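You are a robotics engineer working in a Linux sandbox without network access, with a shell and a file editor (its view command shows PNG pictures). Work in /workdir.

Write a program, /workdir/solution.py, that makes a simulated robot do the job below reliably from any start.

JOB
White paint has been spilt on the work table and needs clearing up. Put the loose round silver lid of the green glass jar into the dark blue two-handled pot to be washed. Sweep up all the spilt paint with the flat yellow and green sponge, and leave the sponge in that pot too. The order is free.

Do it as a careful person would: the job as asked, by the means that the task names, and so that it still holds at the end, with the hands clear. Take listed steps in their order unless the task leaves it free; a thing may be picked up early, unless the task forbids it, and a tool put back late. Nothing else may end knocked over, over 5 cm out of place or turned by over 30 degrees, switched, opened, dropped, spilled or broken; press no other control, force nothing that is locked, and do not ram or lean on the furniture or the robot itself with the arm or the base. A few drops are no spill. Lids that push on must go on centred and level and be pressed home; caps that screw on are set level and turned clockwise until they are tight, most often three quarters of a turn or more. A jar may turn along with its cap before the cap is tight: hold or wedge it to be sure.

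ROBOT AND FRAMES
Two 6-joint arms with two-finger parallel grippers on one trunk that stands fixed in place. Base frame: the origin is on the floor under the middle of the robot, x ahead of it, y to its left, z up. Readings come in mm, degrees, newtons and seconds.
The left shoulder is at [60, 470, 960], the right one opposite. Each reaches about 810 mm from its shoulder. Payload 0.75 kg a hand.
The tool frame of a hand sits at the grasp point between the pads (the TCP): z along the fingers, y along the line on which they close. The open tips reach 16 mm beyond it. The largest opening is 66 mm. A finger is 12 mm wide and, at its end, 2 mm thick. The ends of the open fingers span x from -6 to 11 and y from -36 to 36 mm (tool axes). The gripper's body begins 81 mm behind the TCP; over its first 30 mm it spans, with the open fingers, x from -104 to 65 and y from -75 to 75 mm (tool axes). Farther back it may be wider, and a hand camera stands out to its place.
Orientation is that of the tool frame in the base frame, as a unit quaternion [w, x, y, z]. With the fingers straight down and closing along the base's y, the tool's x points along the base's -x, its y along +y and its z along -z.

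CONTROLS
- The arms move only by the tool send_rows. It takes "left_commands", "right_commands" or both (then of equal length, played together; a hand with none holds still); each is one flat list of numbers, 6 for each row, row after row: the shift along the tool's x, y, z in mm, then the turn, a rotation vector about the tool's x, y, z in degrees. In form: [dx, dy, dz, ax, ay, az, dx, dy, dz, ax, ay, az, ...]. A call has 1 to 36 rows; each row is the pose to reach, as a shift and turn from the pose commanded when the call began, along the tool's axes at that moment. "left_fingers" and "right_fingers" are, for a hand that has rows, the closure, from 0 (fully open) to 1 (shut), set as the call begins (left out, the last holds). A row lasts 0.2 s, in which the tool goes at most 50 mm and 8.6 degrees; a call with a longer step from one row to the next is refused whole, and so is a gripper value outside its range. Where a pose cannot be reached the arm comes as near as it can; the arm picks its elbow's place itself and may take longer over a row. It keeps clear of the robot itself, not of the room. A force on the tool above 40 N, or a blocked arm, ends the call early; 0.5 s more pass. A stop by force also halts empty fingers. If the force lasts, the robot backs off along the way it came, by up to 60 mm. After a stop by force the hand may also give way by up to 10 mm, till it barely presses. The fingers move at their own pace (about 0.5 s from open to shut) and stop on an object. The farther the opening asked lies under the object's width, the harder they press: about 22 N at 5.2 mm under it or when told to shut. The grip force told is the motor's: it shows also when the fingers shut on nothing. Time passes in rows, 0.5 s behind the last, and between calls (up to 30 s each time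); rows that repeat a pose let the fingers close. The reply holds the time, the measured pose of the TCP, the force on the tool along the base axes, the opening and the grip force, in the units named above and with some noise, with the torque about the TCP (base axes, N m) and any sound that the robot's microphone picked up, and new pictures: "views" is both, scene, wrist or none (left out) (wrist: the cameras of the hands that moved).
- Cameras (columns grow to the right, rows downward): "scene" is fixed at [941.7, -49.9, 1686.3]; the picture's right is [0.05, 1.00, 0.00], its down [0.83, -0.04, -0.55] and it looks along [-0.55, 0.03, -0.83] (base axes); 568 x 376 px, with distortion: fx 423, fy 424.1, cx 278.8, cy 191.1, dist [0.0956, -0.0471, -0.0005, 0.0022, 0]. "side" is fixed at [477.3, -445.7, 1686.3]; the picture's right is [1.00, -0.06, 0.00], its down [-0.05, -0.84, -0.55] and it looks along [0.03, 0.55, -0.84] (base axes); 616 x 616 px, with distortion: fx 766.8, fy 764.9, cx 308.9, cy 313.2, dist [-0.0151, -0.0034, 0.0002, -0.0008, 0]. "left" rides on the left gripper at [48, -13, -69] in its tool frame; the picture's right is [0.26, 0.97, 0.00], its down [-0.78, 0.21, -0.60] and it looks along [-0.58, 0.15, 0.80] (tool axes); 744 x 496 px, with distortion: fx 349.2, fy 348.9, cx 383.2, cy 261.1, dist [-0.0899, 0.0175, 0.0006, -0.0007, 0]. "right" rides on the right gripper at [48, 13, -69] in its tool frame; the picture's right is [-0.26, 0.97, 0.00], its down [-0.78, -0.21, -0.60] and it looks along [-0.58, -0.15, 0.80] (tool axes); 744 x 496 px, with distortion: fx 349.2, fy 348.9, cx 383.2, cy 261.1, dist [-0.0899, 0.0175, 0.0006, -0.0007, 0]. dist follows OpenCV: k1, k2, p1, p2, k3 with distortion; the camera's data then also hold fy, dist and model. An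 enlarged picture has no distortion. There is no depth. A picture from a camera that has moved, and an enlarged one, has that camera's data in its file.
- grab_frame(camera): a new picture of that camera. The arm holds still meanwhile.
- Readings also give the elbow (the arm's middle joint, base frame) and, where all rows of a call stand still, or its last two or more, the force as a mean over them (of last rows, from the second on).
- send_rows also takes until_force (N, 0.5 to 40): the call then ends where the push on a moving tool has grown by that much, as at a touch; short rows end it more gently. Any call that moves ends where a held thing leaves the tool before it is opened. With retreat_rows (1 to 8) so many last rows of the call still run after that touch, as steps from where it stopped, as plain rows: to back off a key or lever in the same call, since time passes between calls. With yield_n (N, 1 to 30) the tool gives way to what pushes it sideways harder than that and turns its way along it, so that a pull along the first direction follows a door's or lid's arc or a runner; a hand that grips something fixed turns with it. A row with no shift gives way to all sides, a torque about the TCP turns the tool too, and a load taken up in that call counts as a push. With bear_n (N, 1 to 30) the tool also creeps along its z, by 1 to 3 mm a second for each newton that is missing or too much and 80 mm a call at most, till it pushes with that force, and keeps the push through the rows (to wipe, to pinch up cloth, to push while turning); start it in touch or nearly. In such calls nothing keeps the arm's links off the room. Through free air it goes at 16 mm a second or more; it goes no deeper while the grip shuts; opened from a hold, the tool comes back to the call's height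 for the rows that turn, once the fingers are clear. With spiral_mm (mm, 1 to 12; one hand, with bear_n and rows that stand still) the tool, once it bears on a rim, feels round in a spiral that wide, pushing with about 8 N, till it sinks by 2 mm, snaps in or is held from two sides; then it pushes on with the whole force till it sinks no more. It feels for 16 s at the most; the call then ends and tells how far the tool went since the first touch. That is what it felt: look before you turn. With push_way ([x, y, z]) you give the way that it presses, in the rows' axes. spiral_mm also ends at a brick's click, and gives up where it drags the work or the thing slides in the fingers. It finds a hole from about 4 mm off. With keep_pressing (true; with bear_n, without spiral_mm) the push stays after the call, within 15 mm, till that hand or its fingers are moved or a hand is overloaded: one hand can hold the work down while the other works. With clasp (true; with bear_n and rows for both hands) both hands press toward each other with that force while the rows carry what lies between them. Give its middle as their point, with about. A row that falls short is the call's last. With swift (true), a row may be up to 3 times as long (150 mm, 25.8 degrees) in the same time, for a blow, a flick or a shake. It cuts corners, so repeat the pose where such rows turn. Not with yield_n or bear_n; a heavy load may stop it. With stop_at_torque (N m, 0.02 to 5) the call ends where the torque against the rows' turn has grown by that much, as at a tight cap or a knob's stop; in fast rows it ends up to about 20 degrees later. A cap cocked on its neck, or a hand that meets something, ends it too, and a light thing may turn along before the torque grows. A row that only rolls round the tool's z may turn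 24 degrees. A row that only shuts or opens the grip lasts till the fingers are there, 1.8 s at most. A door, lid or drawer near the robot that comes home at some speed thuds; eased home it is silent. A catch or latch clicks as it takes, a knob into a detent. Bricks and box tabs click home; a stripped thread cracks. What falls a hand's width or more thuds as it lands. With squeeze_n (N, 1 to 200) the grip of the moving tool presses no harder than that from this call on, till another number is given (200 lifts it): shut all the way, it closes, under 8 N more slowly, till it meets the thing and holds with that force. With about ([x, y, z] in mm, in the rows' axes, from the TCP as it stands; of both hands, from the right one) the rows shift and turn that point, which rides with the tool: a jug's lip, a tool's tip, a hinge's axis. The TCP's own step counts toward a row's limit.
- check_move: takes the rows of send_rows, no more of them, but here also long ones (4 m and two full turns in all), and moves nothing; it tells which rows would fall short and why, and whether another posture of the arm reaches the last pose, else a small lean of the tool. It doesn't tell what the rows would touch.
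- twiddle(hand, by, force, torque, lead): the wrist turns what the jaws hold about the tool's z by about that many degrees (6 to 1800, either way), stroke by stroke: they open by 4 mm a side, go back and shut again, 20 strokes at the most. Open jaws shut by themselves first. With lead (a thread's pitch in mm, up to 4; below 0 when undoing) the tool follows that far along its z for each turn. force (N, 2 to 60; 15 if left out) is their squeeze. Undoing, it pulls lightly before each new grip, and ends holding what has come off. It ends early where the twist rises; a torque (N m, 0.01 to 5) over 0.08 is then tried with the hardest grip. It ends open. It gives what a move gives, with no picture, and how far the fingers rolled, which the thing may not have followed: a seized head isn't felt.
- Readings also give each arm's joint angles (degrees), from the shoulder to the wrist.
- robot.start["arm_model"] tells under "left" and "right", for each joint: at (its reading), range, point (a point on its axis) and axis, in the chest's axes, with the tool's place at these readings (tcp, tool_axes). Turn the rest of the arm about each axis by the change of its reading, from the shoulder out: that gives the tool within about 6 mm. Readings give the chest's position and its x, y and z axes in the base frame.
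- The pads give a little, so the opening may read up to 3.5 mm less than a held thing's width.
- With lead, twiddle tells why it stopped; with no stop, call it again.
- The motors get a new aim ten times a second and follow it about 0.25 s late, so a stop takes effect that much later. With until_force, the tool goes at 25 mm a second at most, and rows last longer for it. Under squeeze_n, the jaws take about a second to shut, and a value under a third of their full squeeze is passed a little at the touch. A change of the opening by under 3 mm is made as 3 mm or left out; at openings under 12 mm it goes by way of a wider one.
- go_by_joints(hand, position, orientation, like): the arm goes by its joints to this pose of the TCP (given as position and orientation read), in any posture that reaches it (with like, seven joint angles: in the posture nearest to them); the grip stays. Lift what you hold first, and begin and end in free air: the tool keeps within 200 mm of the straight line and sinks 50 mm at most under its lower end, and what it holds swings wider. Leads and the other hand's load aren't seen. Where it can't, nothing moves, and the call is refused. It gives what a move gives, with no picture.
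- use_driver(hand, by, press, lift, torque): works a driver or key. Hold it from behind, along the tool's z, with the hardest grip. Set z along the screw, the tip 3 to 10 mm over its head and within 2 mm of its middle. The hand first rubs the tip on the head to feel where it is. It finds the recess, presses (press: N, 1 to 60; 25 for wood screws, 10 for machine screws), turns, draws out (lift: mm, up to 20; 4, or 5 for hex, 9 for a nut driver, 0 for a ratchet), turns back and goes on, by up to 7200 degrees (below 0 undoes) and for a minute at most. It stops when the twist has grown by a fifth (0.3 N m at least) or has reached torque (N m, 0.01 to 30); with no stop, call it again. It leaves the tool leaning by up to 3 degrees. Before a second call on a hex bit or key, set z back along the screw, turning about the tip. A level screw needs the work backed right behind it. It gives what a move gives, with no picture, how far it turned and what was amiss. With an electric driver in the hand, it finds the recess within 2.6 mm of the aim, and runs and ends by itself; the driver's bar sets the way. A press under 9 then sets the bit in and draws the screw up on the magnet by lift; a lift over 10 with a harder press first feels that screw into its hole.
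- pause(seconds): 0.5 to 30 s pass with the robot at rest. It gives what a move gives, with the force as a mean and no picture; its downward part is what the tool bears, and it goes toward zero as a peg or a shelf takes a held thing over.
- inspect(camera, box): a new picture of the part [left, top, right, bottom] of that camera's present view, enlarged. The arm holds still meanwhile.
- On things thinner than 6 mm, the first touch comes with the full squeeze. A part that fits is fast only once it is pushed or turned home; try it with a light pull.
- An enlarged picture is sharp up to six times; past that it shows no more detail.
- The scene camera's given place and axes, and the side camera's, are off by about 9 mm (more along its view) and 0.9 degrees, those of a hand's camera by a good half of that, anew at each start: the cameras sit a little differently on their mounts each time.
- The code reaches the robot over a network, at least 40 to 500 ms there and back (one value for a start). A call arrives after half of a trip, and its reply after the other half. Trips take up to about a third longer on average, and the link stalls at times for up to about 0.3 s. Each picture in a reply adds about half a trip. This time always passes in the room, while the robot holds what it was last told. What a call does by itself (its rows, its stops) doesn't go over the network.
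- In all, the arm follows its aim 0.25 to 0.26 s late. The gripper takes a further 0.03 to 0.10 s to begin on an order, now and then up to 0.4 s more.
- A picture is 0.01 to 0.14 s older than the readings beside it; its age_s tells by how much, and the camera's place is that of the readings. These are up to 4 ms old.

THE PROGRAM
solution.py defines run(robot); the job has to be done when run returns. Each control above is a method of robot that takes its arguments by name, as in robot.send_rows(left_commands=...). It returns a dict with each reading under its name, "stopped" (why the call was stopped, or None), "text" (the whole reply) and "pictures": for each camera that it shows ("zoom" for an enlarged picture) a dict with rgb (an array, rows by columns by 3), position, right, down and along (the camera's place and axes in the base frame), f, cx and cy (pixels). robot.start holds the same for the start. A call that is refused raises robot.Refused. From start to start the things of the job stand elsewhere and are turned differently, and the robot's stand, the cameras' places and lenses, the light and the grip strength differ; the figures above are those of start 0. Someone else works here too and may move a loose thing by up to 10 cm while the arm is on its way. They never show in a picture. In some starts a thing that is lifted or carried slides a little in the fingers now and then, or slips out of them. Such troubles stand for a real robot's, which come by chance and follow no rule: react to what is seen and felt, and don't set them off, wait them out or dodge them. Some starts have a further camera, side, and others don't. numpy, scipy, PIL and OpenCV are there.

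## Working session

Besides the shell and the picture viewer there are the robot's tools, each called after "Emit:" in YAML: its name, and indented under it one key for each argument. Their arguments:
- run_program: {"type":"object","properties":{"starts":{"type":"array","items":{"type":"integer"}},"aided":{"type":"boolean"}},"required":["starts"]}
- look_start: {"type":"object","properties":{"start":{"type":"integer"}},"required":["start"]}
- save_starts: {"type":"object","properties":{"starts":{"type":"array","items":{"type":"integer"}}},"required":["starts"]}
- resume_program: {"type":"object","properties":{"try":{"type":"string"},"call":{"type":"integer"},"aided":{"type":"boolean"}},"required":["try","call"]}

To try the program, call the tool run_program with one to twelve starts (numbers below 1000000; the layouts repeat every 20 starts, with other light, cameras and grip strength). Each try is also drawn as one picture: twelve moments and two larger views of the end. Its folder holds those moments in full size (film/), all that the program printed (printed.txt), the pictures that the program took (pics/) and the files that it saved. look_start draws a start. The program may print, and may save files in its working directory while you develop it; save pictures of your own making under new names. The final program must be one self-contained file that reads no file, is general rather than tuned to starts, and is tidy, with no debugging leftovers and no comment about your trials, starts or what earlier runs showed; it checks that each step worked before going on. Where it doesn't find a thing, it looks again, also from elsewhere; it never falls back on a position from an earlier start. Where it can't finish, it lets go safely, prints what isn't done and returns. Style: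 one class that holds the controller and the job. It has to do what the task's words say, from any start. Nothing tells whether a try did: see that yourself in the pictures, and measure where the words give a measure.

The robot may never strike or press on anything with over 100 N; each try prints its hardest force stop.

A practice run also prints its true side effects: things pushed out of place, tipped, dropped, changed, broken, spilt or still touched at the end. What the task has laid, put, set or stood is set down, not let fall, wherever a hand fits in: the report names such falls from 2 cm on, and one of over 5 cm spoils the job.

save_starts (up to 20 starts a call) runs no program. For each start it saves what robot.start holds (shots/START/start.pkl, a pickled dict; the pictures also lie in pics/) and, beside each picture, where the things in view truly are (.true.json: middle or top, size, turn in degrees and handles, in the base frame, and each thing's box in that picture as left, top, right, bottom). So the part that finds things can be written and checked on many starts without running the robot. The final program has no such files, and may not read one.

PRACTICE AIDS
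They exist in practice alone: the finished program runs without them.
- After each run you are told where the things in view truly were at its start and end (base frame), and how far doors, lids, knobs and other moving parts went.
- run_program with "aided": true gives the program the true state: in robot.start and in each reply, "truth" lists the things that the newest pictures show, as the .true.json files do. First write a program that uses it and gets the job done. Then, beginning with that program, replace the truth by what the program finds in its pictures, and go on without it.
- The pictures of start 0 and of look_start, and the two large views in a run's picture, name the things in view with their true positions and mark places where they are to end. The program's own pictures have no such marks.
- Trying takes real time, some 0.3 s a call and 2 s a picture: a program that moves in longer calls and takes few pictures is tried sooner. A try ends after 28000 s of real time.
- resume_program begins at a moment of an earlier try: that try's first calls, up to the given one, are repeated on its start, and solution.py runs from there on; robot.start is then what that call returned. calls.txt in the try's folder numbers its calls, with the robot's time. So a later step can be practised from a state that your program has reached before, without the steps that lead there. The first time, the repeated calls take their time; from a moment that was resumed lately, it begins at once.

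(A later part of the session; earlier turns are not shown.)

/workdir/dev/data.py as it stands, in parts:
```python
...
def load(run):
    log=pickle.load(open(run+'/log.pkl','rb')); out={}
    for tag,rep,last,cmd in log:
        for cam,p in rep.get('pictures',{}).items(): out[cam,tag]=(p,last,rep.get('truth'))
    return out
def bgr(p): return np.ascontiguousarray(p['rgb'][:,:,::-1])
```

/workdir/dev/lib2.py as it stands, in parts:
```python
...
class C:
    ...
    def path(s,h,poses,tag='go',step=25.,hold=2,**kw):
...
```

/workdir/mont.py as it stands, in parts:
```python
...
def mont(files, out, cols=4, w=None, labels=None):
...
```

```bash
cd /workdir; cat dev/vis0.py; cat dev/e10.py; cat dev/data.py; cat mont.py; for s in 0 7 9 14; do echo == $s; tail -25 runs/011_start$s/dbg.txt; done
```

```text
from types import SimpleNamespace as NS
from scipy.optimize import least_squares
from scipy.ndimage import gaussian_filter1d
import cv2
def turn(v): return Rot.from_rotvec(v,degrees=True).as_matrix()
def lens(pic):
    return NS(f=np.array([pic['f'],pic.get('fy',pic['f'])]),c=np.array([pic['cx'],pic['cy']]),dist=np.array(pic.get('dist',np.zeros(5)),float))
def proj(L,Pc):
    xy=Pc[...,:2]/np.maximum(Pc[...,2:],1.); x,y=xy[...,0],xy[...,1]; r2=np.minimum(x*x+y*y,2.); k1,k2,p1,p2,k3=L.dist
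    g=1+r2*(k1+r2*(k2+r2*k3))
    return np.stack([x*g+2*p1*x*y+p2*(r2+2*x*x),y*g+p1*(r2+2*y*y)+2*p2*x*y],-1)*L.f+L.c
def sample(img,px):
    m=np.ascontiguousarray(px,np.float32).reshape(-1,px.shape[-2],2)
    return cv2.remap(img,m,None,cv2.INTER_LINEAR,borderMode=cv2.BORDER_CONSTANT,borderValue=(np.nan,)*4).reshape(px.shape[:-1]+img.shape[2:])
def axes(pic): return Rot.from_matrix(np.array([pic['right'],pic['down'],pic['along']]).T).as_matrix()
def find_edges(img,px,n,reach):
    off=np.arange(-reach-2,reach+2.01,.5)
    prof=sample(img,px[:,None]+n[:,None]*off[:,None]); d=np.nan_to_num(gaussian_filter1d(prof,1.5,axis=1,order=1,mode='nearest'))*2
    k=np.argmax(d[:,3:-3],1)+3; i=np.arange(len(k)); a,b,c=d[i,k-1],d[i,k],d[i,k+1]
    return off[k]+.25*np.clip((a-c)/np.minimum(a-2*b+c,-1e-9),-1,1), b
def finger_outline(w):
    P=[];T=[]
    for s in (1,-1):
        S=np.array([1,s,1.])
        for a,d,ks,way in (((7.6,2.0,16),(.2,.43,-1),np.linspace(2,20,8),-1),((7.6,-.07,16),(-1,0,0),np.linspace(2,8,6),1),((-2.15,-.07,16),(-.356,.098,-1),np.linspace(2,28,8),1)):
            for k in ks: P.append((np.array(a)+[0,w/2,0]+k*np.array(d))*S); T.append(np.array(d)*S*s*way)
    P=np.array(P);T=np.array(T); return P,T/np.linalg.norm(T,axis=1)[:,None]
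def normals(f,P,T):
    a=f(P); t=f(P+T*.1)-a; t/=np.linalg.norm(t,axis=-1)[...,None]+1e-12; return a,np.stack([-t[...,1],t[...,0]],-1)
def calib(pics,nom):
    L=lens(pics[0]); im=np.max([p['rgb'].astype('float32').mean(2) for p in pics],0)
    px=lambda x,P: proj(L,(P-nom[0]-x[:3])@(turn(x[3:])@nom[1]))
    P,T=finger_outline(66); g=np.arange(-18,18.1,1.2); X=np.stack(np.meshgrid(g,g,np.arange(-20,20.1,2)),-1).reshape(-1,3)
    a=proj(L,(P[None]-nom[0]-X[:,None])@nom[1]); x=np.zeros(6); _,n=normals(lambda P:px(x,P),P,T)
    b=cv2.GaussianBlur(np.minimum(im,130),(0,0),2)
    x[:3]=X[np.nanargmax(np.nanmean(sample(b,a+4*n)-sample(b,a-4*n),1))]
    for reach in (8,4,2):
        a,n=normals(lambda P:px(x,P),P,T); o,s=find_edges(im,a,n,reach); t=a+n*o[:,None]
        x=least_squares(lambda x:np.r_[((px(x,P)-t)*n).sum(1)*(s>8)/.4,x/[6,6,6,.35,.35,.35]],x,loss='soft_l1').x
    return nom[0]+x[:3],turn(x[3:])@nom[1]
def ring(a,b,r,z,n=5):
    out=[]
    for k,(sx,sy) in enumerate(((1,1),(-1,1),(-1,-1),(1,-1))):
        t=np.radians(90*k+np.linspace(0,90,n)); out.append(np.c_[sx*(a-r)+r*np.cos(t),sy*(b-r)+r*np.sin(t),np.full(n,z)])
    return np.vstack(out)
def hull_points(f,V,step=6.):
    """returns weights (i,j,t) along the hull"""
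    a=f(V); idx=cv2.convexHull(a.astype('float32'),returnPoints=False)[:,0]; j=np.roll(idx,-1)
    ln=np.linalg.norm(a[j]-a[idx],axis=1); cum=np.r_[0,np.cumsum(ln)]; s=np.arange(step/2,cum[-1],step); k=np.searchsorted(cum,s)-1
    t=(s-cum[k])/ln[k]; d=(a[j]-a[idx])[k]/ln[k,None]
    return idx[k],j[k],t,np.c_[d[:,1],-d[:,0]]
def run(robot):
    c=C(robot); T={t['name']:t for t in robot.start['truth']}
    co=np.array(T['sponge']['corners'])[:,:2]; e=[co[1]-co[0],co[2]-co[1]]; e=max(e,key=np.linalg.norm)
    sp=np.r_[co.mean(0),np.degrees(np.arctan(e[1]/e[0]))]
    h='right'
    paint=np.array([605,T['jar lid']['centre'][1]-430,860.])
    def zoom(tag):
        for cam in ('scene','side'):
            pic=robot.start['pictures'][cam]; q=proj(lens(pic),(paint+np.array([[a,b,0] for a in (-75,75) for b in (-90,110)])-pic['position'])@axes(pic))
            H,W=pic['rgb'].shape[:2]; box=np.clip(np.r_[q.min(0),q.max(0)],0,[W,H,W,H])
            try: c.log.append((tag+cam,robot.inspect(camera=cam,box=[int(x) for x in box]),0,0))
            except robot.Refused as e: c.say(e)
    zoom('z0')
    c.go(h,[470,-200,1120],tool(10,15)); v=c.look(h,'survey'); c.calibrate(v)
    sp,_=c.fit_sponge(v,sp,[20,20,10,3,3,8],(40,30,20,10,5,3,2))
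    def at(up,side=0,back=0,lean=0):
        Ro=turn([0,0,sp[2]]); R=Ro@turn([lean,0,0])@tool(0,t)
        return np.r_[sp[:2],892+up]+Ro@[-5-back,side-32.5,0]-R@[3,-33,16],R
    for t in range(20,60,2):
        if max(reach(h,*at(k,0,0,l)) for k in (-20,30) for l in (0,14))<590: break
    def tips():
        p,R=c.pose(h); Ro=turn([0,0,sp[2]])
        return np.array([Ro.T@(p+R@[3,33*s,16]-[*sp[:2],892])-[0,32.5*s,0] for s in (-1,1)]).ravel()
    c.go(h,*at(70,0,50)); v=c.look(h,'far'); c.calibrate(v); sp,_=c.fit_sponge(v,sp,[20,20,10,1,1,3])
    c.go(h,*at(25,-5,10,14)); v=c.look(h,'mid'); sp,t0=c.fit_sponge(v,sp,[20,20,10,.5,.5,2]); 
    c.go(h,*at(-7,-5,0,14),step=8); v=c.look(h,'one'); sp,t0=c.fit_sponge(v,sp,[5,5,3,.1,.1,.5])
    c.go(h,*at(-7,3,0,14),step=4); v=c.look(h,'push'); sp,t0=c.fit_sponge(v,sp,[5,5,3,.1,.1,.3])
    c.path(h,[at(-7,k*.5,0,14-k*3.5) for k in (1,2,3,4)],step=8); v=c.look(h,'both'); sp,t0=c.fit_sponge(v,sp,[5,5,3,.1,.1,.3])
    c.go(h,*at(-21),step=5); v=c.look(h,'down'); sp,t0=c.fit_sponge(v,sp,[5,5,3,.1,.1,.3])
    print(tips())
    c.grip(h,1-42/66); c.grip(h,1-42/66)
    p,R=c.pose(h); rel=np.r_[sp[:2],860]-p; P=paint-rel
    c.shift(h,UP*30,step=10); away=P+[-60,-260,60]
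    c.go(h,away,R); zoom('z1')
    for k in range(4):
        d=(-3,-3,-8,-8)[k]; x=(0,0,-15,15)[k]
        c.go(h,P+[x,60,30],R); c.go(h,P+[x,60,d],R,step=10)
        c.path(h,[(P+[x,-60,d],R)]+([(P+[x,60,d],R),(P+[x,-60,d],R)] if k else []),'wipe',step=12); c.look(h,'wiped%d'%k)
        c.path(h,[(P+[x,-60,30],R),(away,R)]); zoom('z%d'%(k+2))
    print(c.last[h+'_grip_width'],c.last[h+'_finger_force'])
    c.save()
import pickle,glob,numpy as np,cv2,sys
sys.path.insert(0,'/workdir'); sys.path.insert(0,'/workdir/dev')
from mont import mont
np.set_printoptions(suppress=True, precision=2, linewidth=200)
def load(run):
    log=pickle.load(open(run+'/log.pkl','rb')); out={}
    for tag,rep,last,cmd in log:
        for cam,p in rep.get('pictures',{}).items(): out[cam,tag]=(p,last,rep.get('truth'))
    return out
def bgr(p): return np.ascontiguousarray(p['rgb'][:,:,::-1])
import sys, cv2, numpy as np
def mont(files, out, cols=4, w=None, labels=None):
    ims=[cv2.imread(f) if isinstance(f,str) else f for f in files]
    if w: ims=[cv2.resize(i,(w,int(i.shape[0]*w/i.shape[1])),interpolation=cv2.INTER_AREA if w<i.shape[1] else cv2.INTER_CUBIC) for i in ims]
    H=max(i.shape[0] for i in ims); W=max(i.shape[1] for i in ims)
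    rows=(len(ims)+cols-1)//cols
    M=np.zeros((rows*H,cols*W,3),np.uint8)
    for k,i in enumerate(ims):
        r,c=divmod(k,cols); M[r*H:r*H+i.shape[0],c*W:c*W+i.shape[1]]=i
        if labels: cv2.putText(M,str(labels[k]),(c*W+4,r*H+18),cv2.FONT_HERSHEY_SIMPLEX,0.6,(0,0,255),2)
    cv2.imwrite(out,M)
if __name__=='__main__':
    mont(sys.argv[4:],sys.argv[1],int(sys.argv[2]),int(sys.argv[3]) or None,labels=[f.split('/')[-1] for f in sys.argv[4:]])
== 0
  fit push [ 602.  -138.6    0.3   -0.5   -1.3   -1.3] n 170 good 156 tip in sponge [-4.  -0.5 17.9] closing [-1.3 14. ]
go r t 20.9 p [ 594.9 -137.1  902.8] e [ 1.7 -0.9  2. ] [ 0.3 -0.3 -0.4] F [-22.6, -18.7, -1.9] w 65.7 0.0  
  fit both [ 601.7 -136.9   -0.5   -0.3   -1.8   -0.2] n 168 good 150 tip in sponge [-2.7 -0.1 12.2] closing [-0.4  0.4]
go r t 24.3 p [ 594.9 -136.5  895.3] e [ 2.  -0.1  8.4] [ 0.5 -0.6  0.1] F [-21.4, -17.9, 2.9] w 65.9 0.0  
  fit down [ 601.7 -136.7   -0.5   -0.2   -1.7   -0.1] n 184 good 162 tip in sponge [-2.9  0.4  3.6] closing [-0.1  0.6]
grip r t 27.5 p [ 595.6 -136.2  895.7] e [0. 0. 0.] [0. 0. 0.] F [-3.4, -2.8, 0.2] w 43.5 4.3 stopped in row 2 (right hand): the held thing left the tool; the commanded pose is now the measured one ['stopped in row 2 (right hand): the held thing left the tool; the commanded pose is now the measured one']
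grip r t 29.1 p [ 595.7 -136.1  896. ] e [0. 0. 0.] [0. 0. 0.] F [-2.6, -1.7, 1.3] w 43.5 4.7  
shift r t 31.1 p [ 595.9 -136.2  927.4] e [ 0.2 -0.1  1.4] [ 0.3 -0.1 -0.2] F [0.8, 0.8, -8.6] w 43.3 3.9  
go r t 35.6 p [ 537.9 -508.3  955.8] e [-1.1  1.1 -0.2] [ 0.8 -0.1  0.1] F [17.0, -0.7, -2.7] w 43.3 3.8  
go r t 40.6 p [ 598.2 -190.   921. ] e [-0.8 -0.6 -5. ] [-0.6  0.6  0.1] F [-21.1, -13.4, -3.2] w 43.3 3.9  
go r t 42.5 p [ 600.4 -188.7  896.8] e [1.4 0.7 3.8] [-0.1 -0.4 -0.1] F [3.2, 1.4, 6.8] w 43.5 4.1  
wipe r t 44.8 p [ 599.6 -226.9  896.5] e [ 0.6 82.5  3.5] [ 0.3 -0.6  0.2] F [2.9, 2.6, 2.1] w 43.5 4.1 stopped in row 5 (right hand): the held thing left the tool; the commanded pose is now the measured one ['stopped in row 5 (right hand): the held thing left the tool; the commanded pose is now the measured one']
go r t 49.9 p [ 538.1 -509.7  958.2] e [-0.9 -0.3  2.2] [ 0.7 -0.4 -0.1] F [14.8, -1.4, -3.2] w 43.4 4.1  
go r t 54.8 p [ 598.8 -191.2  919.6] e [-0.2 -1.8 -6.4] [-0.7  0.1 -0. ] F [-20.0, -13.4, -2.2] w 43.4 4.0  
go r t 56.8 p [ 599.6 -188.6  897.9] e [0.6 0.8 4.9] [-0.2  0.  -0.3] F [2.5, 1.4, 6.3] w 43.5 3.9  
wipe r t 59.1 p [ 598.4 -230.6  897.2] e [-0.6 78.8  4.2] [ 0.6 -0.1  0. ] F [4.5, 2.1, 2.1] w 43.5 4.4 stopped in row 6 (right hand): the held thing left the tool; the commanded pose is now the measured one ['stopped in row 6 (right hand): the held thing left the tool; the commanded pose is now the measured one']
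go r t 64.2 p [ 539.1 -507.9  956.4] e [0.1 1.5 0.4] [ 0.4 -0.  -0.4] F [15.8, -1.1, -2.0] w 43.4 4.4  
go r t 68.9 p [ 582.  -192.5  921.8] e [-2.  -3.1 -4.2] [-0.8  0.2  0.4] F [-17.7, -11.7, -2.3] w 43.4 4.1  
go r t 71.1 p [ 585.2 -187.7  893.5] e [1.2 1.7 5.5] [-0.2 -0.5  0.3] F [2.5, 2.2, 8.0] w 42.8 5.1  
wipe r t 76.8 p [ 583.4 -199.4  900.1] e [ -0.6 110.   12.1] [ 1.3 -0.9 -0.2] F [-13.3, -9.4, -2.5] w 43.4 4.3 stopped in row 25 (right hand): the held thing left the tool; the commanded pose is now the measured one ['stopped in row 25 (right hand): the held thing left the tool; the commanded pose is now the measured one']
go r t 82.0 p [ 536.5 -508.3  957.1] e [-2.5  1.1  1.1] [ 0.7 -0.  -0.2] F [11.0, -0.2, -3.7] w 43.3 3.8  
go r t 87.0 p [ 614.1 -191.   921.1] e [ 0.1 -1.6 -4.9] [-0.7  0.1  0.2] F [-22.7, -14.0, -3.3] w 43.3 4.3  
go r t 89.7 p [ 615.4 -188.6  892.4] e [1.4 0.8 4.4] [-0.  -0.6  0.1] F [4.9, 3.2, 8.8] w 42.8 5.5  
wipe r t 92.8 p [ 614.1 -260.9  896.4] e [ 0.1 48.5  8.4] [ 0.8 -0.9 -0. ] F [-0.1, 0.8, -1.0] w 43.5 4.6 stopped in row 9 (right hand): the held thing left the tool; the commanded pose is now the measured one ['stopped in row 9 (right hand): the held thing left the tool; the commanded pose is now the measured one']
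go r t 94.8 p [ 613.7 -260.6  896.5] e [ 74.7 248.8 -59.5] [ 0.7 -0.9  0. ] F [1.5, 0.4, 0.6] w 43.5 4.3 stopped in row 2 (right hand): the held thing left the tool; the commanded pose is now the measured one ['stopped in row 2 (right hand): the held thing left the tool; the commanded pose is now the measured one']
== 7
  fit push [594.3 -69.4   1.5   3.5   4.2  -5.3] n 161 good 143 tip in sponge [-6.2 -0.7 17.5] closing [-1.1 14.3]
go r t 19.4 p [581.7 -65.5 901.1] e [-0.5  1.7  1.3] [ 0.  -0.2  0.4] F [-22.0, -23.4, -2.3] w 65.9 0.1  
  fit both [596.5 -66.4  -1.8   2.9   5.   -8.3] n 180 good 156 tip in sponge [-7.9  0.9  7.4] closing [-3.6 -0.4]
go r t 22.1 p [585.2 -65.6 887.8] e [ 0.6 -0.1  2.1] [ 0.  -0.4  0.1] F [-18.2, -21.1, -1.0] w 65.9 0.1  
  fit down [596.9 -65.7  -0.9   3.    5.2  -8.5] n 180 good 158 tip in sponge [-4.6 -0.1 -2.9] closing [0.6 0.1]
grip r t 24.6 p [585.8 -65.8 890.5] e [0. 0. 0.] [0. 0. 0.] F [3.2, 3.0, 0.9] w 40.9 6.5 stopped in row 2 (right hand): the held thing left the tool; the commanded pose is now the measured one ['stopped in row 2 (right hand): the held thing left the tool; the commanded pose is now the measured one']
grip r t 26.0 p [585.7 -65.7 890.5] e [0. 0. 0.] [0. 0. 0.] F [1.2, 1.0, 0.3] w 40.9 7.1  
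shift r t 27.8 p [584.6 -64.9 917.9] e [-1.1  0.8 -2.6] [0.2 0.4 0.2] F [7.0, 7.5, -6.2] w 40.9 6.2  
go r t 32.1 p [ 532.2 -459.8  951. ] e [-1.6  0.2  0.5] [ 0.8 -0.3 -0.4] F [16.5, 2.8, -1.4] w 40.9 6.2  
go r t 36.4 p [ 592.8 -141.5  915.7] e [-1.  -1.5 -4.8] [-0.5  0.3 -0. ] F [-17.8, -15.0, -0.3] w 40.9 6.3  
go r t 38.2 p [ 594.2 -139.5  891. ] e [0.4 0.5 3.5] [-0.4 -0.3  0.1] F [4.5, 4.9, 5.2] w 40.9 6.5  
wipe r t 41.6 p [ 593.7 -257.6  888.3] e [-0.1  2.4  0.8] [ 0.6 -0.  -0.2] F [17.1, 12.3, -3.4] w 40.9 6.4  
go r t 45.8 p [ 534.2 -459.7  952.6] e [0.4 0.3 2.1] [ 0.6 -0.3  0.3] F [17.3, 2.2, -0.1] w 40.9 5.9  
go r t 50.1 p [ 595.7 -143.7  915.6] e [ 1.9 -3.7 -4.9] [-0.8 -0.1 -0.1] F [-19.7, -17.7, -1.6] w 40.9 6.1  
go r t 51.9 p [ 594.5 -138.5  891.1] e [0.7 1.5 3.6] [-0.3 -0.1  0.2] F [4.8, 3.1, 5.2] w 40.9 6.3  
wipe r t 59.3 p [ 592.7 -257.9  887.7] e [-1.1  2.1  0.2] [ 0.9 -0.  -0.3] F [16.1, 11.4, -3.7] w 40.9 6.8  
go r t 63.5 p [ 534.5 -461.   953.8] e [ 0.7 -1.   3.3] [ 0.2 -0.3  0.1] F [16.2, 2.3, -0.6] w 40.9 6.6  
go r t 67.8 p [ 579.1 -141.5  916.5] e [ 0.3 -1.5 -4. ] [-0.6  0.1 -0. ] F [-18.0, -17.4, -2.5] w 40.9 6.2  
go r t 69.8 p [ 580.2 -139.5  886.7] e [1.4 0.5 4.2] [-0.3 -0.4  0.3] F [2.4, 3.8, 8.7] w 41.0 7.1  
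wipe r t 77.2 p [ 577.1 -254.7  887.7] e [-1.7  5.3  5.2] [ 1.2 -0.5 -0.4] F [15.9, 11.3, -2.8] w 40.9 6.6  
go r t 81.4 p [ 535.7 -461.2  952.8] e [ 1.9 -1.2  2.3] [ 0.6 -0.3  0. ] F [17.7, 3.0, -0.8] w 40.9 6.4  
go r t 85.7 p [ 608.8 -141.6  913.2] e [ 0.  -1.6 -7.3] [-1.   0.   0.1] F [-20.7, -17.8, -2.1] w 40.9 6.7  
go r t 87.7 p [ 608.7 -138.4  887.1] e [-0.1  1.6  4.6] [ 0.1 -0.3  0.5] F [6.6, 6.2, 7.6] w 41.0 7.4  
wipe r t 95.1 p [ 608.2 -257.6  888. ] e [-0.6  2.4  5.5] [ 1.  -0.4 -0.3] F [17.7, 12.4, -3.0] w 40.9 6.8  
go r t 99.3 p [ 533.5 -461.5  951.4] e [-0.3 -1.5  0.9] [ 0.1  0.  -0.2] F [17.8, 4.0, -1.4] w 40.9 6.2  
== 9
  fit push [644.4 -81.6  -3.6  -1.8  -0.7   0. ] n 139 good 124 tip in sponge [-2.2 -0.7 22.4] closing [-0.3 14.2]
go r t 19.2 p [631.3 -77.8 903.8] e [2.1 0.3 6.2] [ 0.5 -0.3 -0.4] F [-19.9, -21.2, 0.6] w 66.0 0.1  
  fit both [643.8 -79.5  -3.5  -1.8   0.1   0.4] n 161 good 113 tip in sponge [-2.4  1.1 15.5] closing [0.6 0.4]
go r t 22.3 p [628.5 -77.8 885.4] e [-0.   0.3  1.8] [-0.  -0.1  0.2] F [3.6, 3.2, 4.2] w 66.0 0.2  
  fit down [643.9 -79.1  -3.4  -1.9   0.2  -0.1] n 121 good 69 tip in sponge [-5.2  0.5 -4. ] closing [-0.2  0. ]
grip r t 24.8 p [628.3 -76.9 883.7] e [0. 0. 0.] [0. 0. 0.] F [-8.8, -7.3, 0.3] w 40.7 8.2 stopped in row 2 (right hand): the held thing left the tool; the commanded pose is now the measured one ['stopped in row 2 (right hand): the held thing left the tool; the commanded pose is now the measured one']
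grip r t 26.2 p [628.5 -76.8 884.2] e [0. 0. 0.] [0. 0. 0.] F [-7.1, -7.5, 0.2] w 40.6 8.6  
shift r t 28.0 p [629.  -76.4 912.1] e [ 0.5  0.4 -2.1] [-0.   0.1  0.1] F [3.0, 1.4, -9.2] w 40.4 7.7  
go r t 32.4 p [ 528.2 -458.1  946. ] e [-1.4 -0.4  1.8] [ 0.8 -0.3 -0.1] F [14.7, 1.2, -5.1] w 40.4 7.3  
go r t 36.6 p [ 589.1 -140.5  910. ] e [-0.5 -2.8 -4.2] [-0.3  0.4 -0.3] F [-13.4, -12.5, 1.4] w 40.4 6.8  
go r t 38.4 p [ 590.6 -137.   884.7] e [1.  0.7 3.5] [-0.4 -0.2  0.2] F [2.2, 2.0, 7.4] w 40.6 8.5  
wipe r t 41.8 p [ 588.4 -252.2  885.6] e [-1.2  5.5  4.4] [ 0.6 -0.5  0.1] F [11.9, 10.6, -5.8] w 40.6 8.1  
go r t 46.2 p [ 530.3 -456.3  945.6] e [0.7 1.4 1.4] [ 0.7 -0.2 -0.1] F [14.8, 2.1, -4.4] w 40.4 8.0  
go r t 50.4 p [ 590.  -143.5  909.2] e [ 0.4 -5.8 -5. ] [-0.5  0.1  0.2] F [-12.9, -13.0, 1.3] w 40.4 7.6  
go r t 52.2 p [ 589.7 -138.5  883.3] e [ 0.1 -0.8  2.1] [-0.5  0.  -0.2] F [-9.0, -7.9, 7.8] w 40.7 8.1  
wipe r t 59.8 p [ 590.6 -253.9  886.4] e [1.  3.8 5.2] [ 1.1 -0.4  0.4] F [12.5, 10.1, -5.7] w 40.6 7.6  
go r t 64.0 p [ 528.4 -456.1  947.2] e [-1.2  1.6  3. ] [ 0.2 -0.5 -0.3] F [14.8, 2.3, -3.9] w 40.4 7.5  
go r t 68.1 p [ 574.3 -141.1  912.7] e [-0.3 -3.4 -1.5] [-0.5 -0.1 -0.3] F [-12.4, -13.6, 1.6] w 40.4 7.5  
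go r t 70.1 p [ 576.5 -136.8  882.3] e [1.9 0.9 6.1] [-0.3 -0.4  0. ] F [-3.5, -2.1, 10.0] w 40.8 8.5  
wipe r t 77.9 p [ 572.  -252.2  883.4] e [-2.6  5.5  7.2] [ 1.5 -0.7  0.8] F [12.0, 10.8, -5.0] w 40.6 7.2  
go r t 82.1 p [ 530.6 -459.8  945.1] e [ 1.  -2.1  0.9] [ 0.4 -0.4 -0.7] F [15.3, 2.6, -5.2] w 40.4 8.0  
go r t 86.4 p [ 606.  -139.1  911.6] e [ 1.4 -1.4 -2.6] [-0.8  0.4  0. ] F [-15.3, -13.9, 2.1] w 40.4 7.6  
go r t 88.4 p [ 604.7 -136.6  884.1] e [0.1 1.1 7.9] [ 0.3 -0.6  0.2] F [2.6, 0.7, 8.0] w 40.7 8.9  
wipe r t 96.2 p [ 603.9 -251.1  883.1] e [-0.7  6.6  6.9] [ 1.1 -0.7  0.4] F [12.6, 10.9, -4.6] w 40.6 8.4  
go r t 100.4 p [ 530.7 -461.3  942.3] e [ 1.1 -3.6 -1.9] [ 0.1  0.1 -0.6] F [14.9, 0.8, -5.0] w 40.4 7.5  
== 14
  fit push [572.4 -77.1  -5.8   0.3   0.2  -1.4] n 153 good 142 tip in sponge [-4.7 -0.8 17.4] closing [-0.5 14.4]
go r t 22.4 p [562.3 -73.8 902.2] e [ 0.6 -0.3  2.1] [ 0.5 -0.4 -0.1] F [-20.2, -22.5, -1.8] w 66.0 0.0  
  fit both [572.5 -75.8  -7.2  -0.1   0.3  -0.3] n 150 good 144 tip in sponge [-4.3  1.  12.3] closing [-1.3  0.1]
go r t 25.9 p [561.8 -74.2 883.2] e [ 0.1 -0.3 -3. ] [-0.5  0.2  0.4] F [-19.8, -21.3, -0.8] w 66.0 0.0  
  fit down [572.7 -75.8  -7.3  -0.1   0.7  -0.2] n 159 good 151 tip in sponge [-5.1  0.3 -7.8] closing [-0.5 -0.6]
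grip r t 29.0 p [562.5 -73.6 883.6] e [0. 0. 0.] [0. 0. 0.] F [5.1, 6.2, 5.3] w 43.2 6.9  
grip r t 30.7 p [562.4 -73.6 883.3] e [0. 0. 0.] [0. 0. 0.] F [3.6, 3.1, 3.8] w 43.2 6.4  
shift r t 32.8 p [560.7 -73.8 909.6] e [-1.7 -0.2 -3.7] [-0.2  0.2 -0.2] F [0.3, -0.3, -8.6] w 43.2 6.7  
go r t 37.4 p [ 533.5 -458.3  942.7] e [-1.2 -0.5 -0.6] [ 1.  -0.2  0.1] F [16.0, 2.8, -1.3] w 43.2 6.7  
go r t 42.5 p [ 596.2 -138.1  908.8] e [ 1.5 -0.3 -4.5] [-0.7  0.2 -0.1] F [-20.6, -17.1, -2.3] w 43.2 6.9  
go r t 44.5 p [ 595.  -137.3  884.1] e [0.3 0.5 3.8] [-0.1 -0.1 -0.1] F [-1.4, -0.4, 7.2] w 43.2 7.1  
wipe r t 48.2 p [ 594.8 -254.3  885.6] e [0.1 3.5 5.3] [ 0.7 -0.5  0.1] F [17.6, 11.9, -2.0] w 43.2 6.5  
go r t 53.0 p [ 536.4 -459.3  944.1] e [ 1.7 -1.5  0.8] [ 0.9 -0.2  0.2] F [16.4, 2.7, -0.9] w 43.2 6.0  
go r t 58.3 p [ 596.7 -137.5  906.8] e [ 2.   0.3 -6.5] [-0.6  0.1  0.2] F [-20.5, -17.2, -1.8] w 43.2 6.1  
go r t 60.3 p [ 594.7 -138.7  884.1] e [-0.  -0.9  3.8] [-0.3 -0.3 -0.2] F [6.7, 6.3, 6.2] w 43.2 6.7  
wipe r t 68.1 p [ 593.9 -253.6  884.7] e [-0.8  4.2  4.4] [ 0.6 -0.3  0.2] F [17.5, 11.7, -1.3] w 43.2 6.4  
go r t 73.0 p [ 533.5 -457.5  943.9] e [-1.2  0.3  0.6] [ 0.9  0.1 -0.1] F [17.1, 2.5, -1.1] w 43.2 6.2  
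go r t 77.9 p [ 579.3 -138.9  907.4] e [-0.4 -1.1 -5.9] [-1.1 -0.1 -0.2] F [-18.9, -17.2, -1.1] w 43.2 6.4  
go r t 80.2 p [ 581.5 -138.   882.6] e [ 1.8 -0.2  7.3] [ 0.2 -0.6  0.5] F [-1.1, 0.6, 6.9] w 43.2 7.5  
wipe r t 88.2 p [ 579.8 -252.3  882.6] e [0.1 5.5 7.3] [ 1.  -0.9  0.1] F [13.7, 12.3, -0.9] w 43.2 6.7  
go r t 93.0 p [ 533.4 -459.9  944.6] e [-1.3 -2.1  1.3] [ 0.5 -0.2 -0.2] F [16.2, 1.8, -1.1] w 43.2 5.8  
go r t 98.2 p [ 611.5 -139.   906.7] e [ 1.8 -1.2 -6.6] [-0.6  0.4 -0.3] F [-22.9, -18.7, -2.7] w 43.2 6.0  
go r t 100.4 p [ 611.4 -137.4  880.5] e [1.7 0.4 5.2] [-0.4 -0.4  0.6] F [9.6, 9.6, 9.5] w 43.4 7.7  
wipe r t 108.5 p [ 608.1 -251.3  883. ] e [-1.6  6.5  7.7] [ 1.6 -0.8  0.1] F [17.8, 11.5, -0.1] w 43.2 6.7  
go r t 113.2 p [ 533.6 -458.5  946.4] e [-1.1 -0.7  3.1] [ 0.2 -0.2 -0.3] F [14.5, 2.9, -2.2] w 43.2 6.2  
```

```bash
cd /workdir; cat > /tmp/v.py <<'E'
import sys; sys.path.insert(0,'/workdir/dev')
from data import *
ims=[];lb=[]
for s in (0,7,9,14):
    d=load('runs/011_start%d'%s)
    for k in range(6):
        key=('zoom','z%dside'%k) if ('zoom','z%dside'%k) in d else ('zoom','z%dscene'%k)
        ims.append(cv2.resize(bgr(d[key][0]),(300,300),interpolation=cv2.INTER_AREA)); lb.append('%d %s'%(s,key[1]))
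mont(ims,'view/a.png',6,labels=lb)
E
python3 /tmp/v.py
```

```text
(no output)
```

View /workdir/view/a.png

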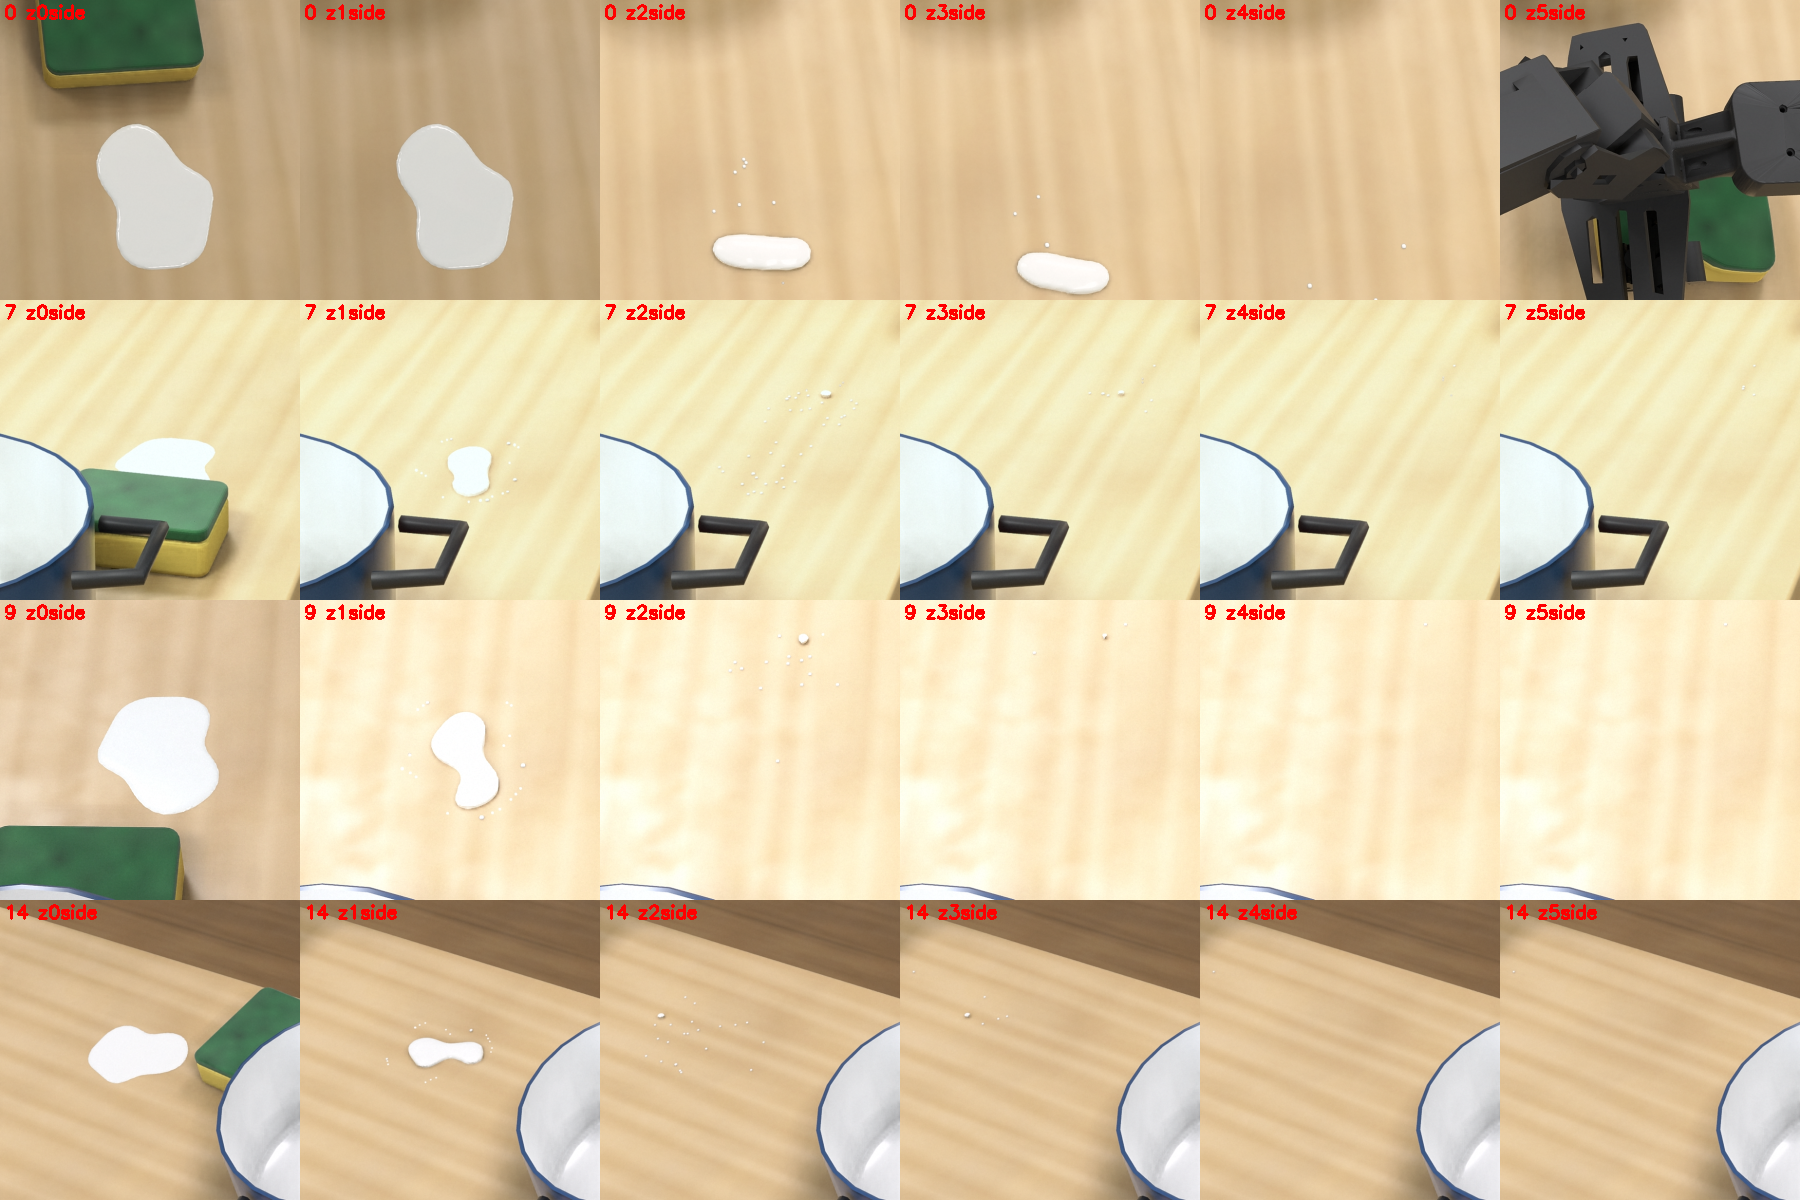

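```bash
cd /workdir; cat > /tmp/v.py <<'E'
import sys; sys.path.insert(0,'/workdir/dev')
from data import *
ims=[];lb=[]
for s in (0,3,7,9,13,14,16,17):
    d=load('runs/004_start%d'%s)
    for k in ('survey','far','pot'):
        ims.append(bgr(d['left',k][0])); lb.append('%d %s'%(s,k))
mont(ims,'view/a.png',6,w=330,labels=lb)
st=pickle.load(open('shots/0/start.pkl','rb'))
print(st['arm_model']['left'])
E
python3 /tmp/v.py
```

```text
{'at': [59.75, 14.87, 0.0, 53.41, 0.0, 112.4, 59.6], 'range': [[-175.0, 175.0], [-104.0, 70.0], [0.0, 0.0], [2.0, 178.0], [-175.0, 175.0], [-105.0, 126.0], [-175.0, 175.0]], 'point': [[60.0, 470.0, -48.0], [60.0, 470.0, 0.0], [60.0, 470.0, 0.0], [127.8, 353.8, 274.7], [221.4, 193.3, 348.7], [268.2, 113.1, 385.7], [267.6, 114.1, 281.0]], 'axis': [[0.0, 0.0, -1.0], [0.8638, 0.5038, 0.0], [0.0, 0.0, 0.0], [0.8638, 0.5038, 0.0], [-0.468, 0.8025, -0.3701], [0.8638, 0.5038, 0.0001], [0.0059, -0.0103, 0.9999]], 'slides': [False, False, False, False, False, False, False], 'tcp': [267.1, 115.1, 186.0], 'tool_axes': [[-1.0, 0.0017, 0.0052], [0.0018, 0.9999, 0.0103], [-0.0051, 0.0103, -0.9999]]}
```

View /workdir/view/a.png

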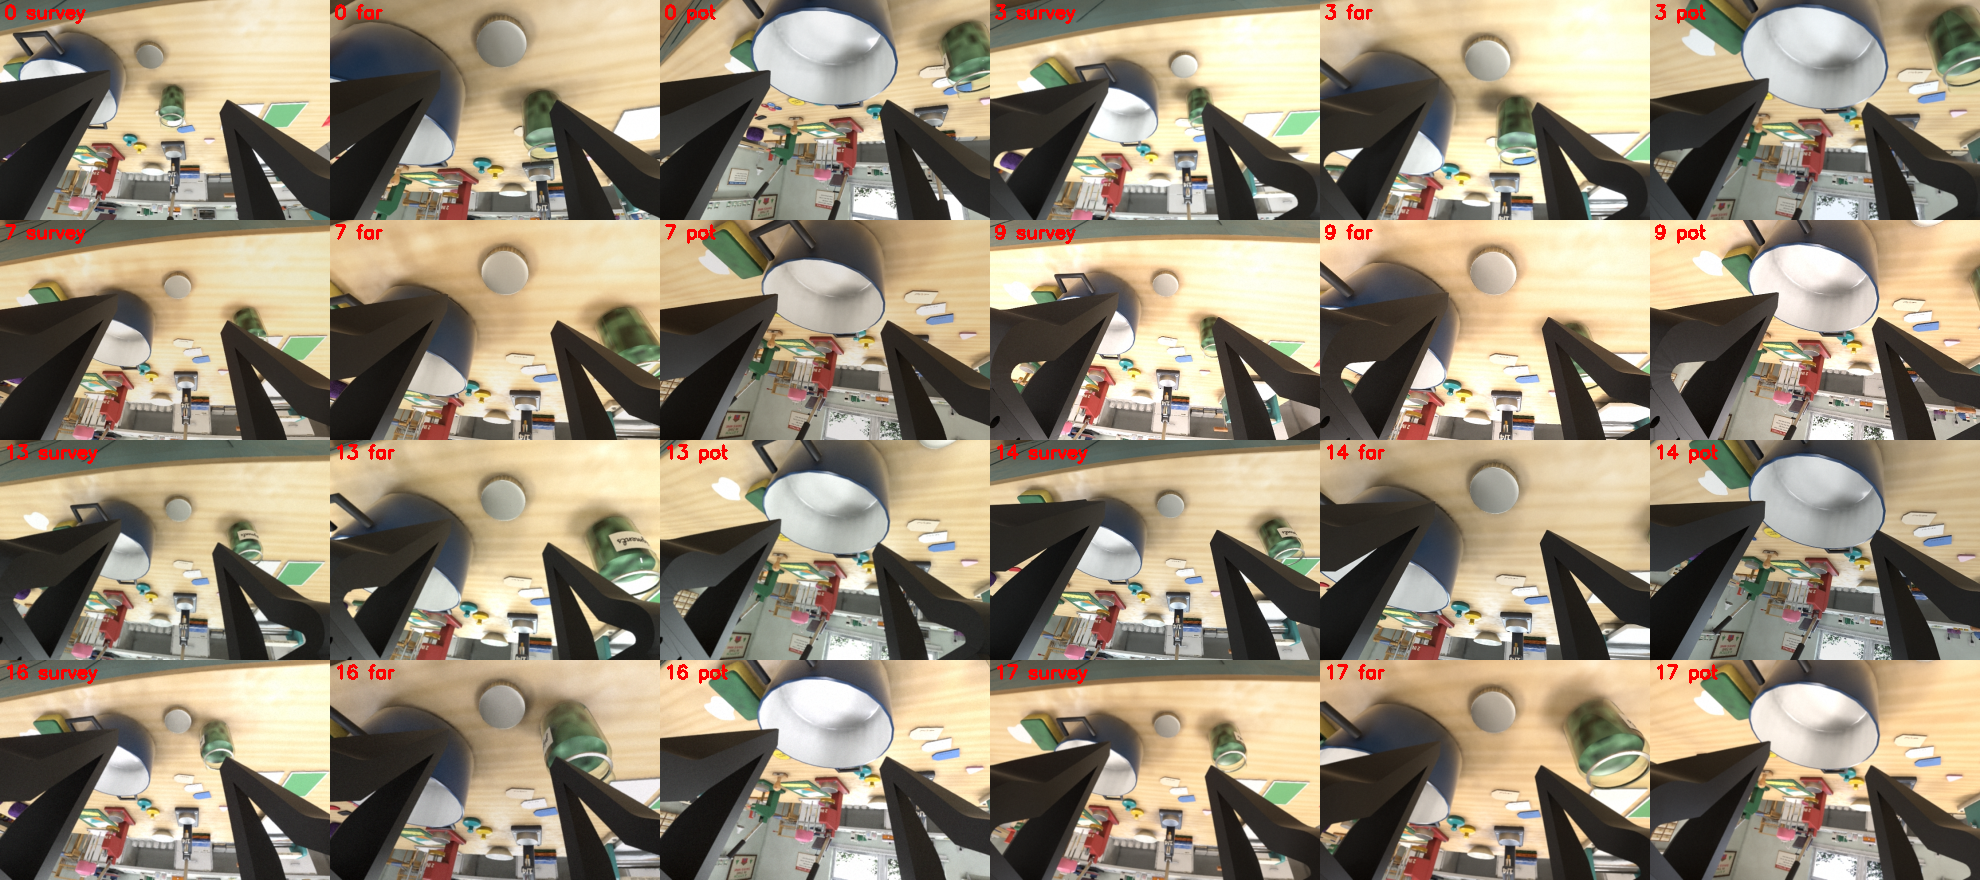

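```bash
cd /workdir; cat > /tmp/v.py <<'E'
import sys; sys.path.insert(0,'/workdir/dev')
from data import *
ims=[];lb=[]
for s in range(20):
    st=pickle.load(open('shots/%d/start.pkl'%s,'rb'))
    p=st['pictures']['scene']; ims.append(bgr(p)); lb.append('%d %s'%(s,'S' if 'side' in st['pictures'] else ''))
    print(s,np.round(p['position']),p['rgb'].shape,round(p['f']),end=' | ')
mont(ims,'view/a.png',5,w=380,labels=lb)
E
python3 /tmp/v.py
```

```text
0 [ 942.  -50. 1686.] (376, 568, 3) 423 | 1 [ 604.  544. 1614.] (376, 568, 3) 448 | 2 [1442.  -29. 1945.] (376, 568, 3) 498 | 3 [ 733.  816. 1801.] (376, 568, 3) 494 | 4 [1338.  268. 1772.] (376, 568, 3) 498 | 5 [ 997.  -98. 1653.] (376, 568, 3) 421 | 6 [ 722. -507. 1645.] (376, 568, 3) 368 | 7 [1319.  162. 1625.] (376, 568, 3) 498 | 8 [1080.  283. 1514.] (376, 568, 3) 483 | 9 [ 975. -120. 1660.] (376, 568, 3) 400 | 10 [1010. -290. 1713.] (376, 568, 3) 390 | 11 [ 803.  562. 1524.] (376, 568, 3) 462 | 12 [1090. -110. 1757.] (376, 568, 3) 421 | 13 [1186.    0. 1717.] (376, 568, 3) 476 | 14 [1426. -121. 1944.] (376, 568, 3) 498 | 15 [1230. -140. 1590.] (376, 568, 3) 489 | 16 [ 312.  613. 1490.] (376, 568, 3) 423 | 17 [1010.  270. 1599.] (376, 568, 3) 483 | 18 [1081.  285. 1514.] (376, 568, 3) 490 | 19 [1031. -152. 1615.] (376, 568, 3) 386 | 
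```

View /workdir/view/a.png

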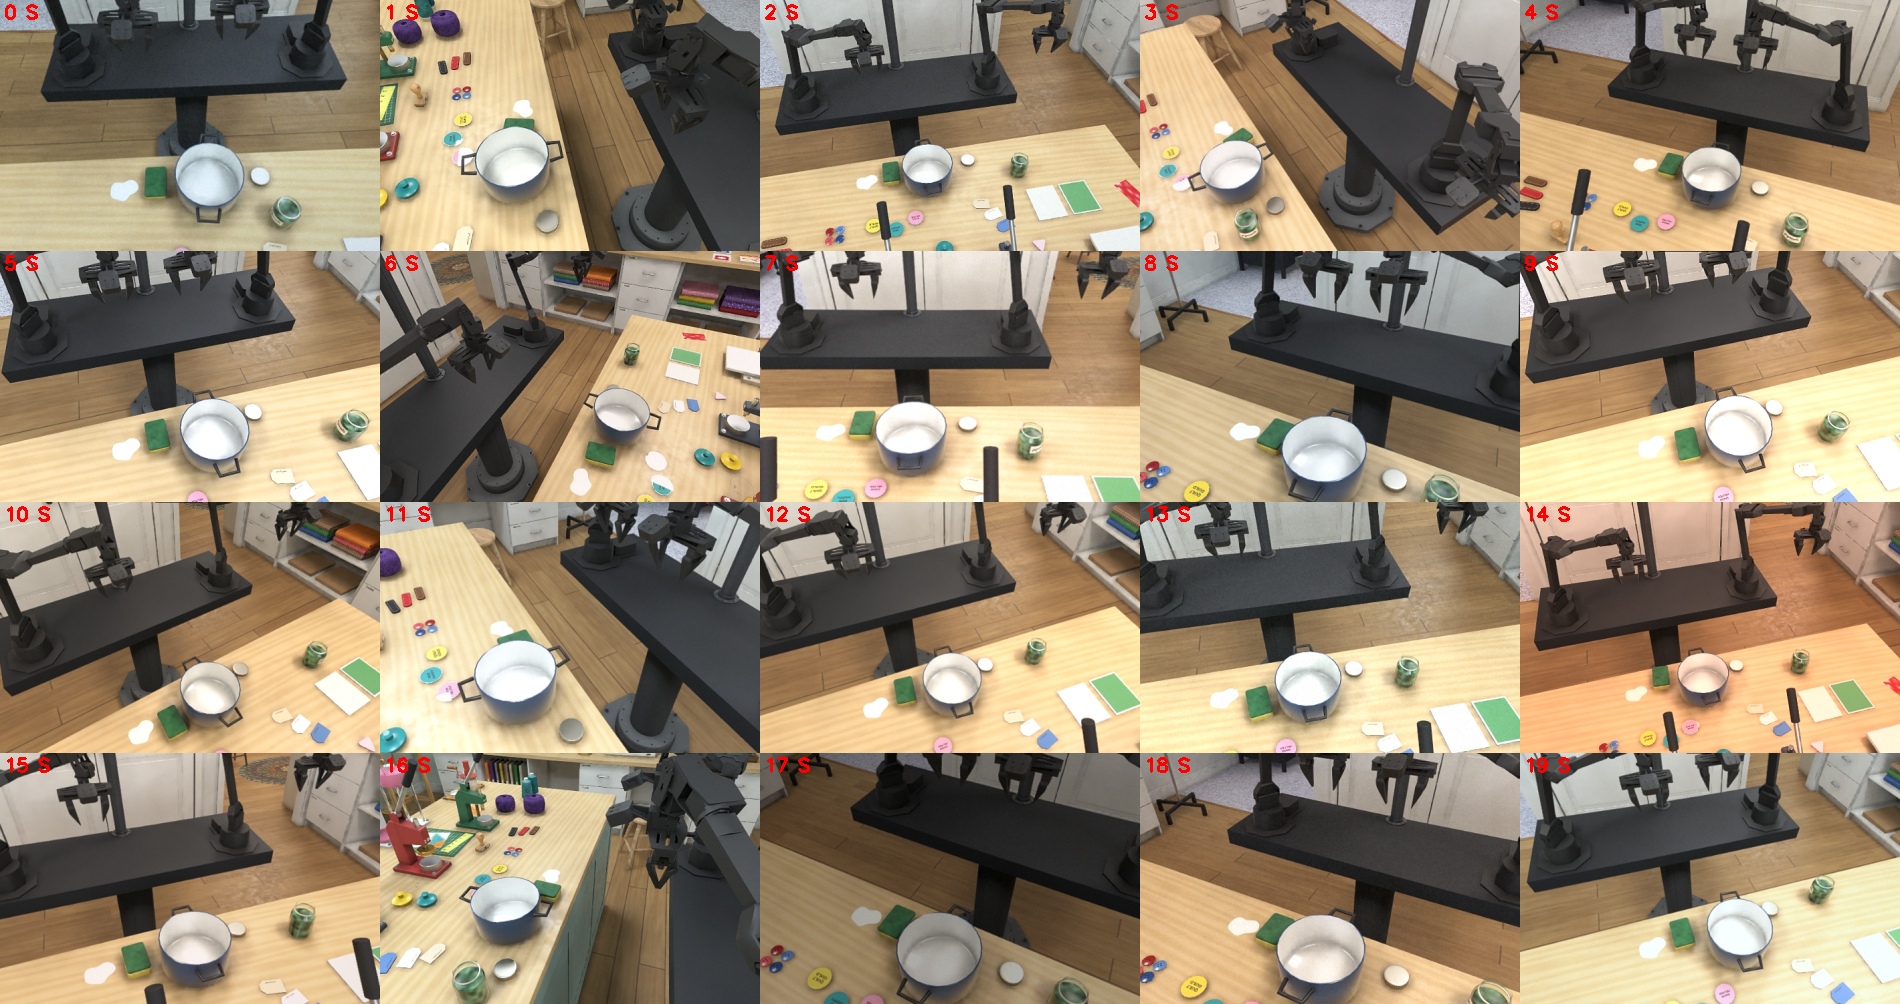

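```bash
cd /workdir; cat > /tmp/v.py <<'E'
import sys; sys.path.insert(0,'/workdir/dev')
from data import *
ims=[];lb=[]
for s in (0,9,14,17):
    d=load('runs/004_start%d'%s)
    for k,b in (('far',(290,0,490,200)),('near',(220,60,560,400)),('pot2',(130,0,626,496))):
        im=bgr(d['left',k][0])[b[1]:b[3],b[0]:b[2]]
        ims.append(cv2.resize(im,(320,320),interpolation=cv2.INTER_CUBIC)); lb.append('%d %s'%(s,k))
mont(ims,'view/a.png',6,labels=lb)
print([ (t['name'],{k:v for k,v in t.items() if k not in('name',)}) for t in d['left','pot2'][2]][:3])
E
python3 /tmp/v.py
```

```text
[('jar lid', {'centre': [590.0, 230.0, 867.0], 'size': [58.0, 57.0, 15.0], 'yaw': 90.0, 'tilt': 0, 'foot_top_z': [860.0, 875.0]}), ('enamel dye pot', {'centre': [655.0, 70.0, 910.0], 'size': [272.0, 189.0, 100.0], 'yaw': -180.0, 'tilt': 0, 'foot_top_z': [860.0, 960.0]}), ('sponge', {'centre': [600.0, -90.0, 876.0], 'corners': [[555.0, -60.0, 889.0], [555.0, -120.0, 863.0], [645.0, -120.0, 863.0], [645.0, -60.0, 863.0]], 'top_z': 892.0})]
```

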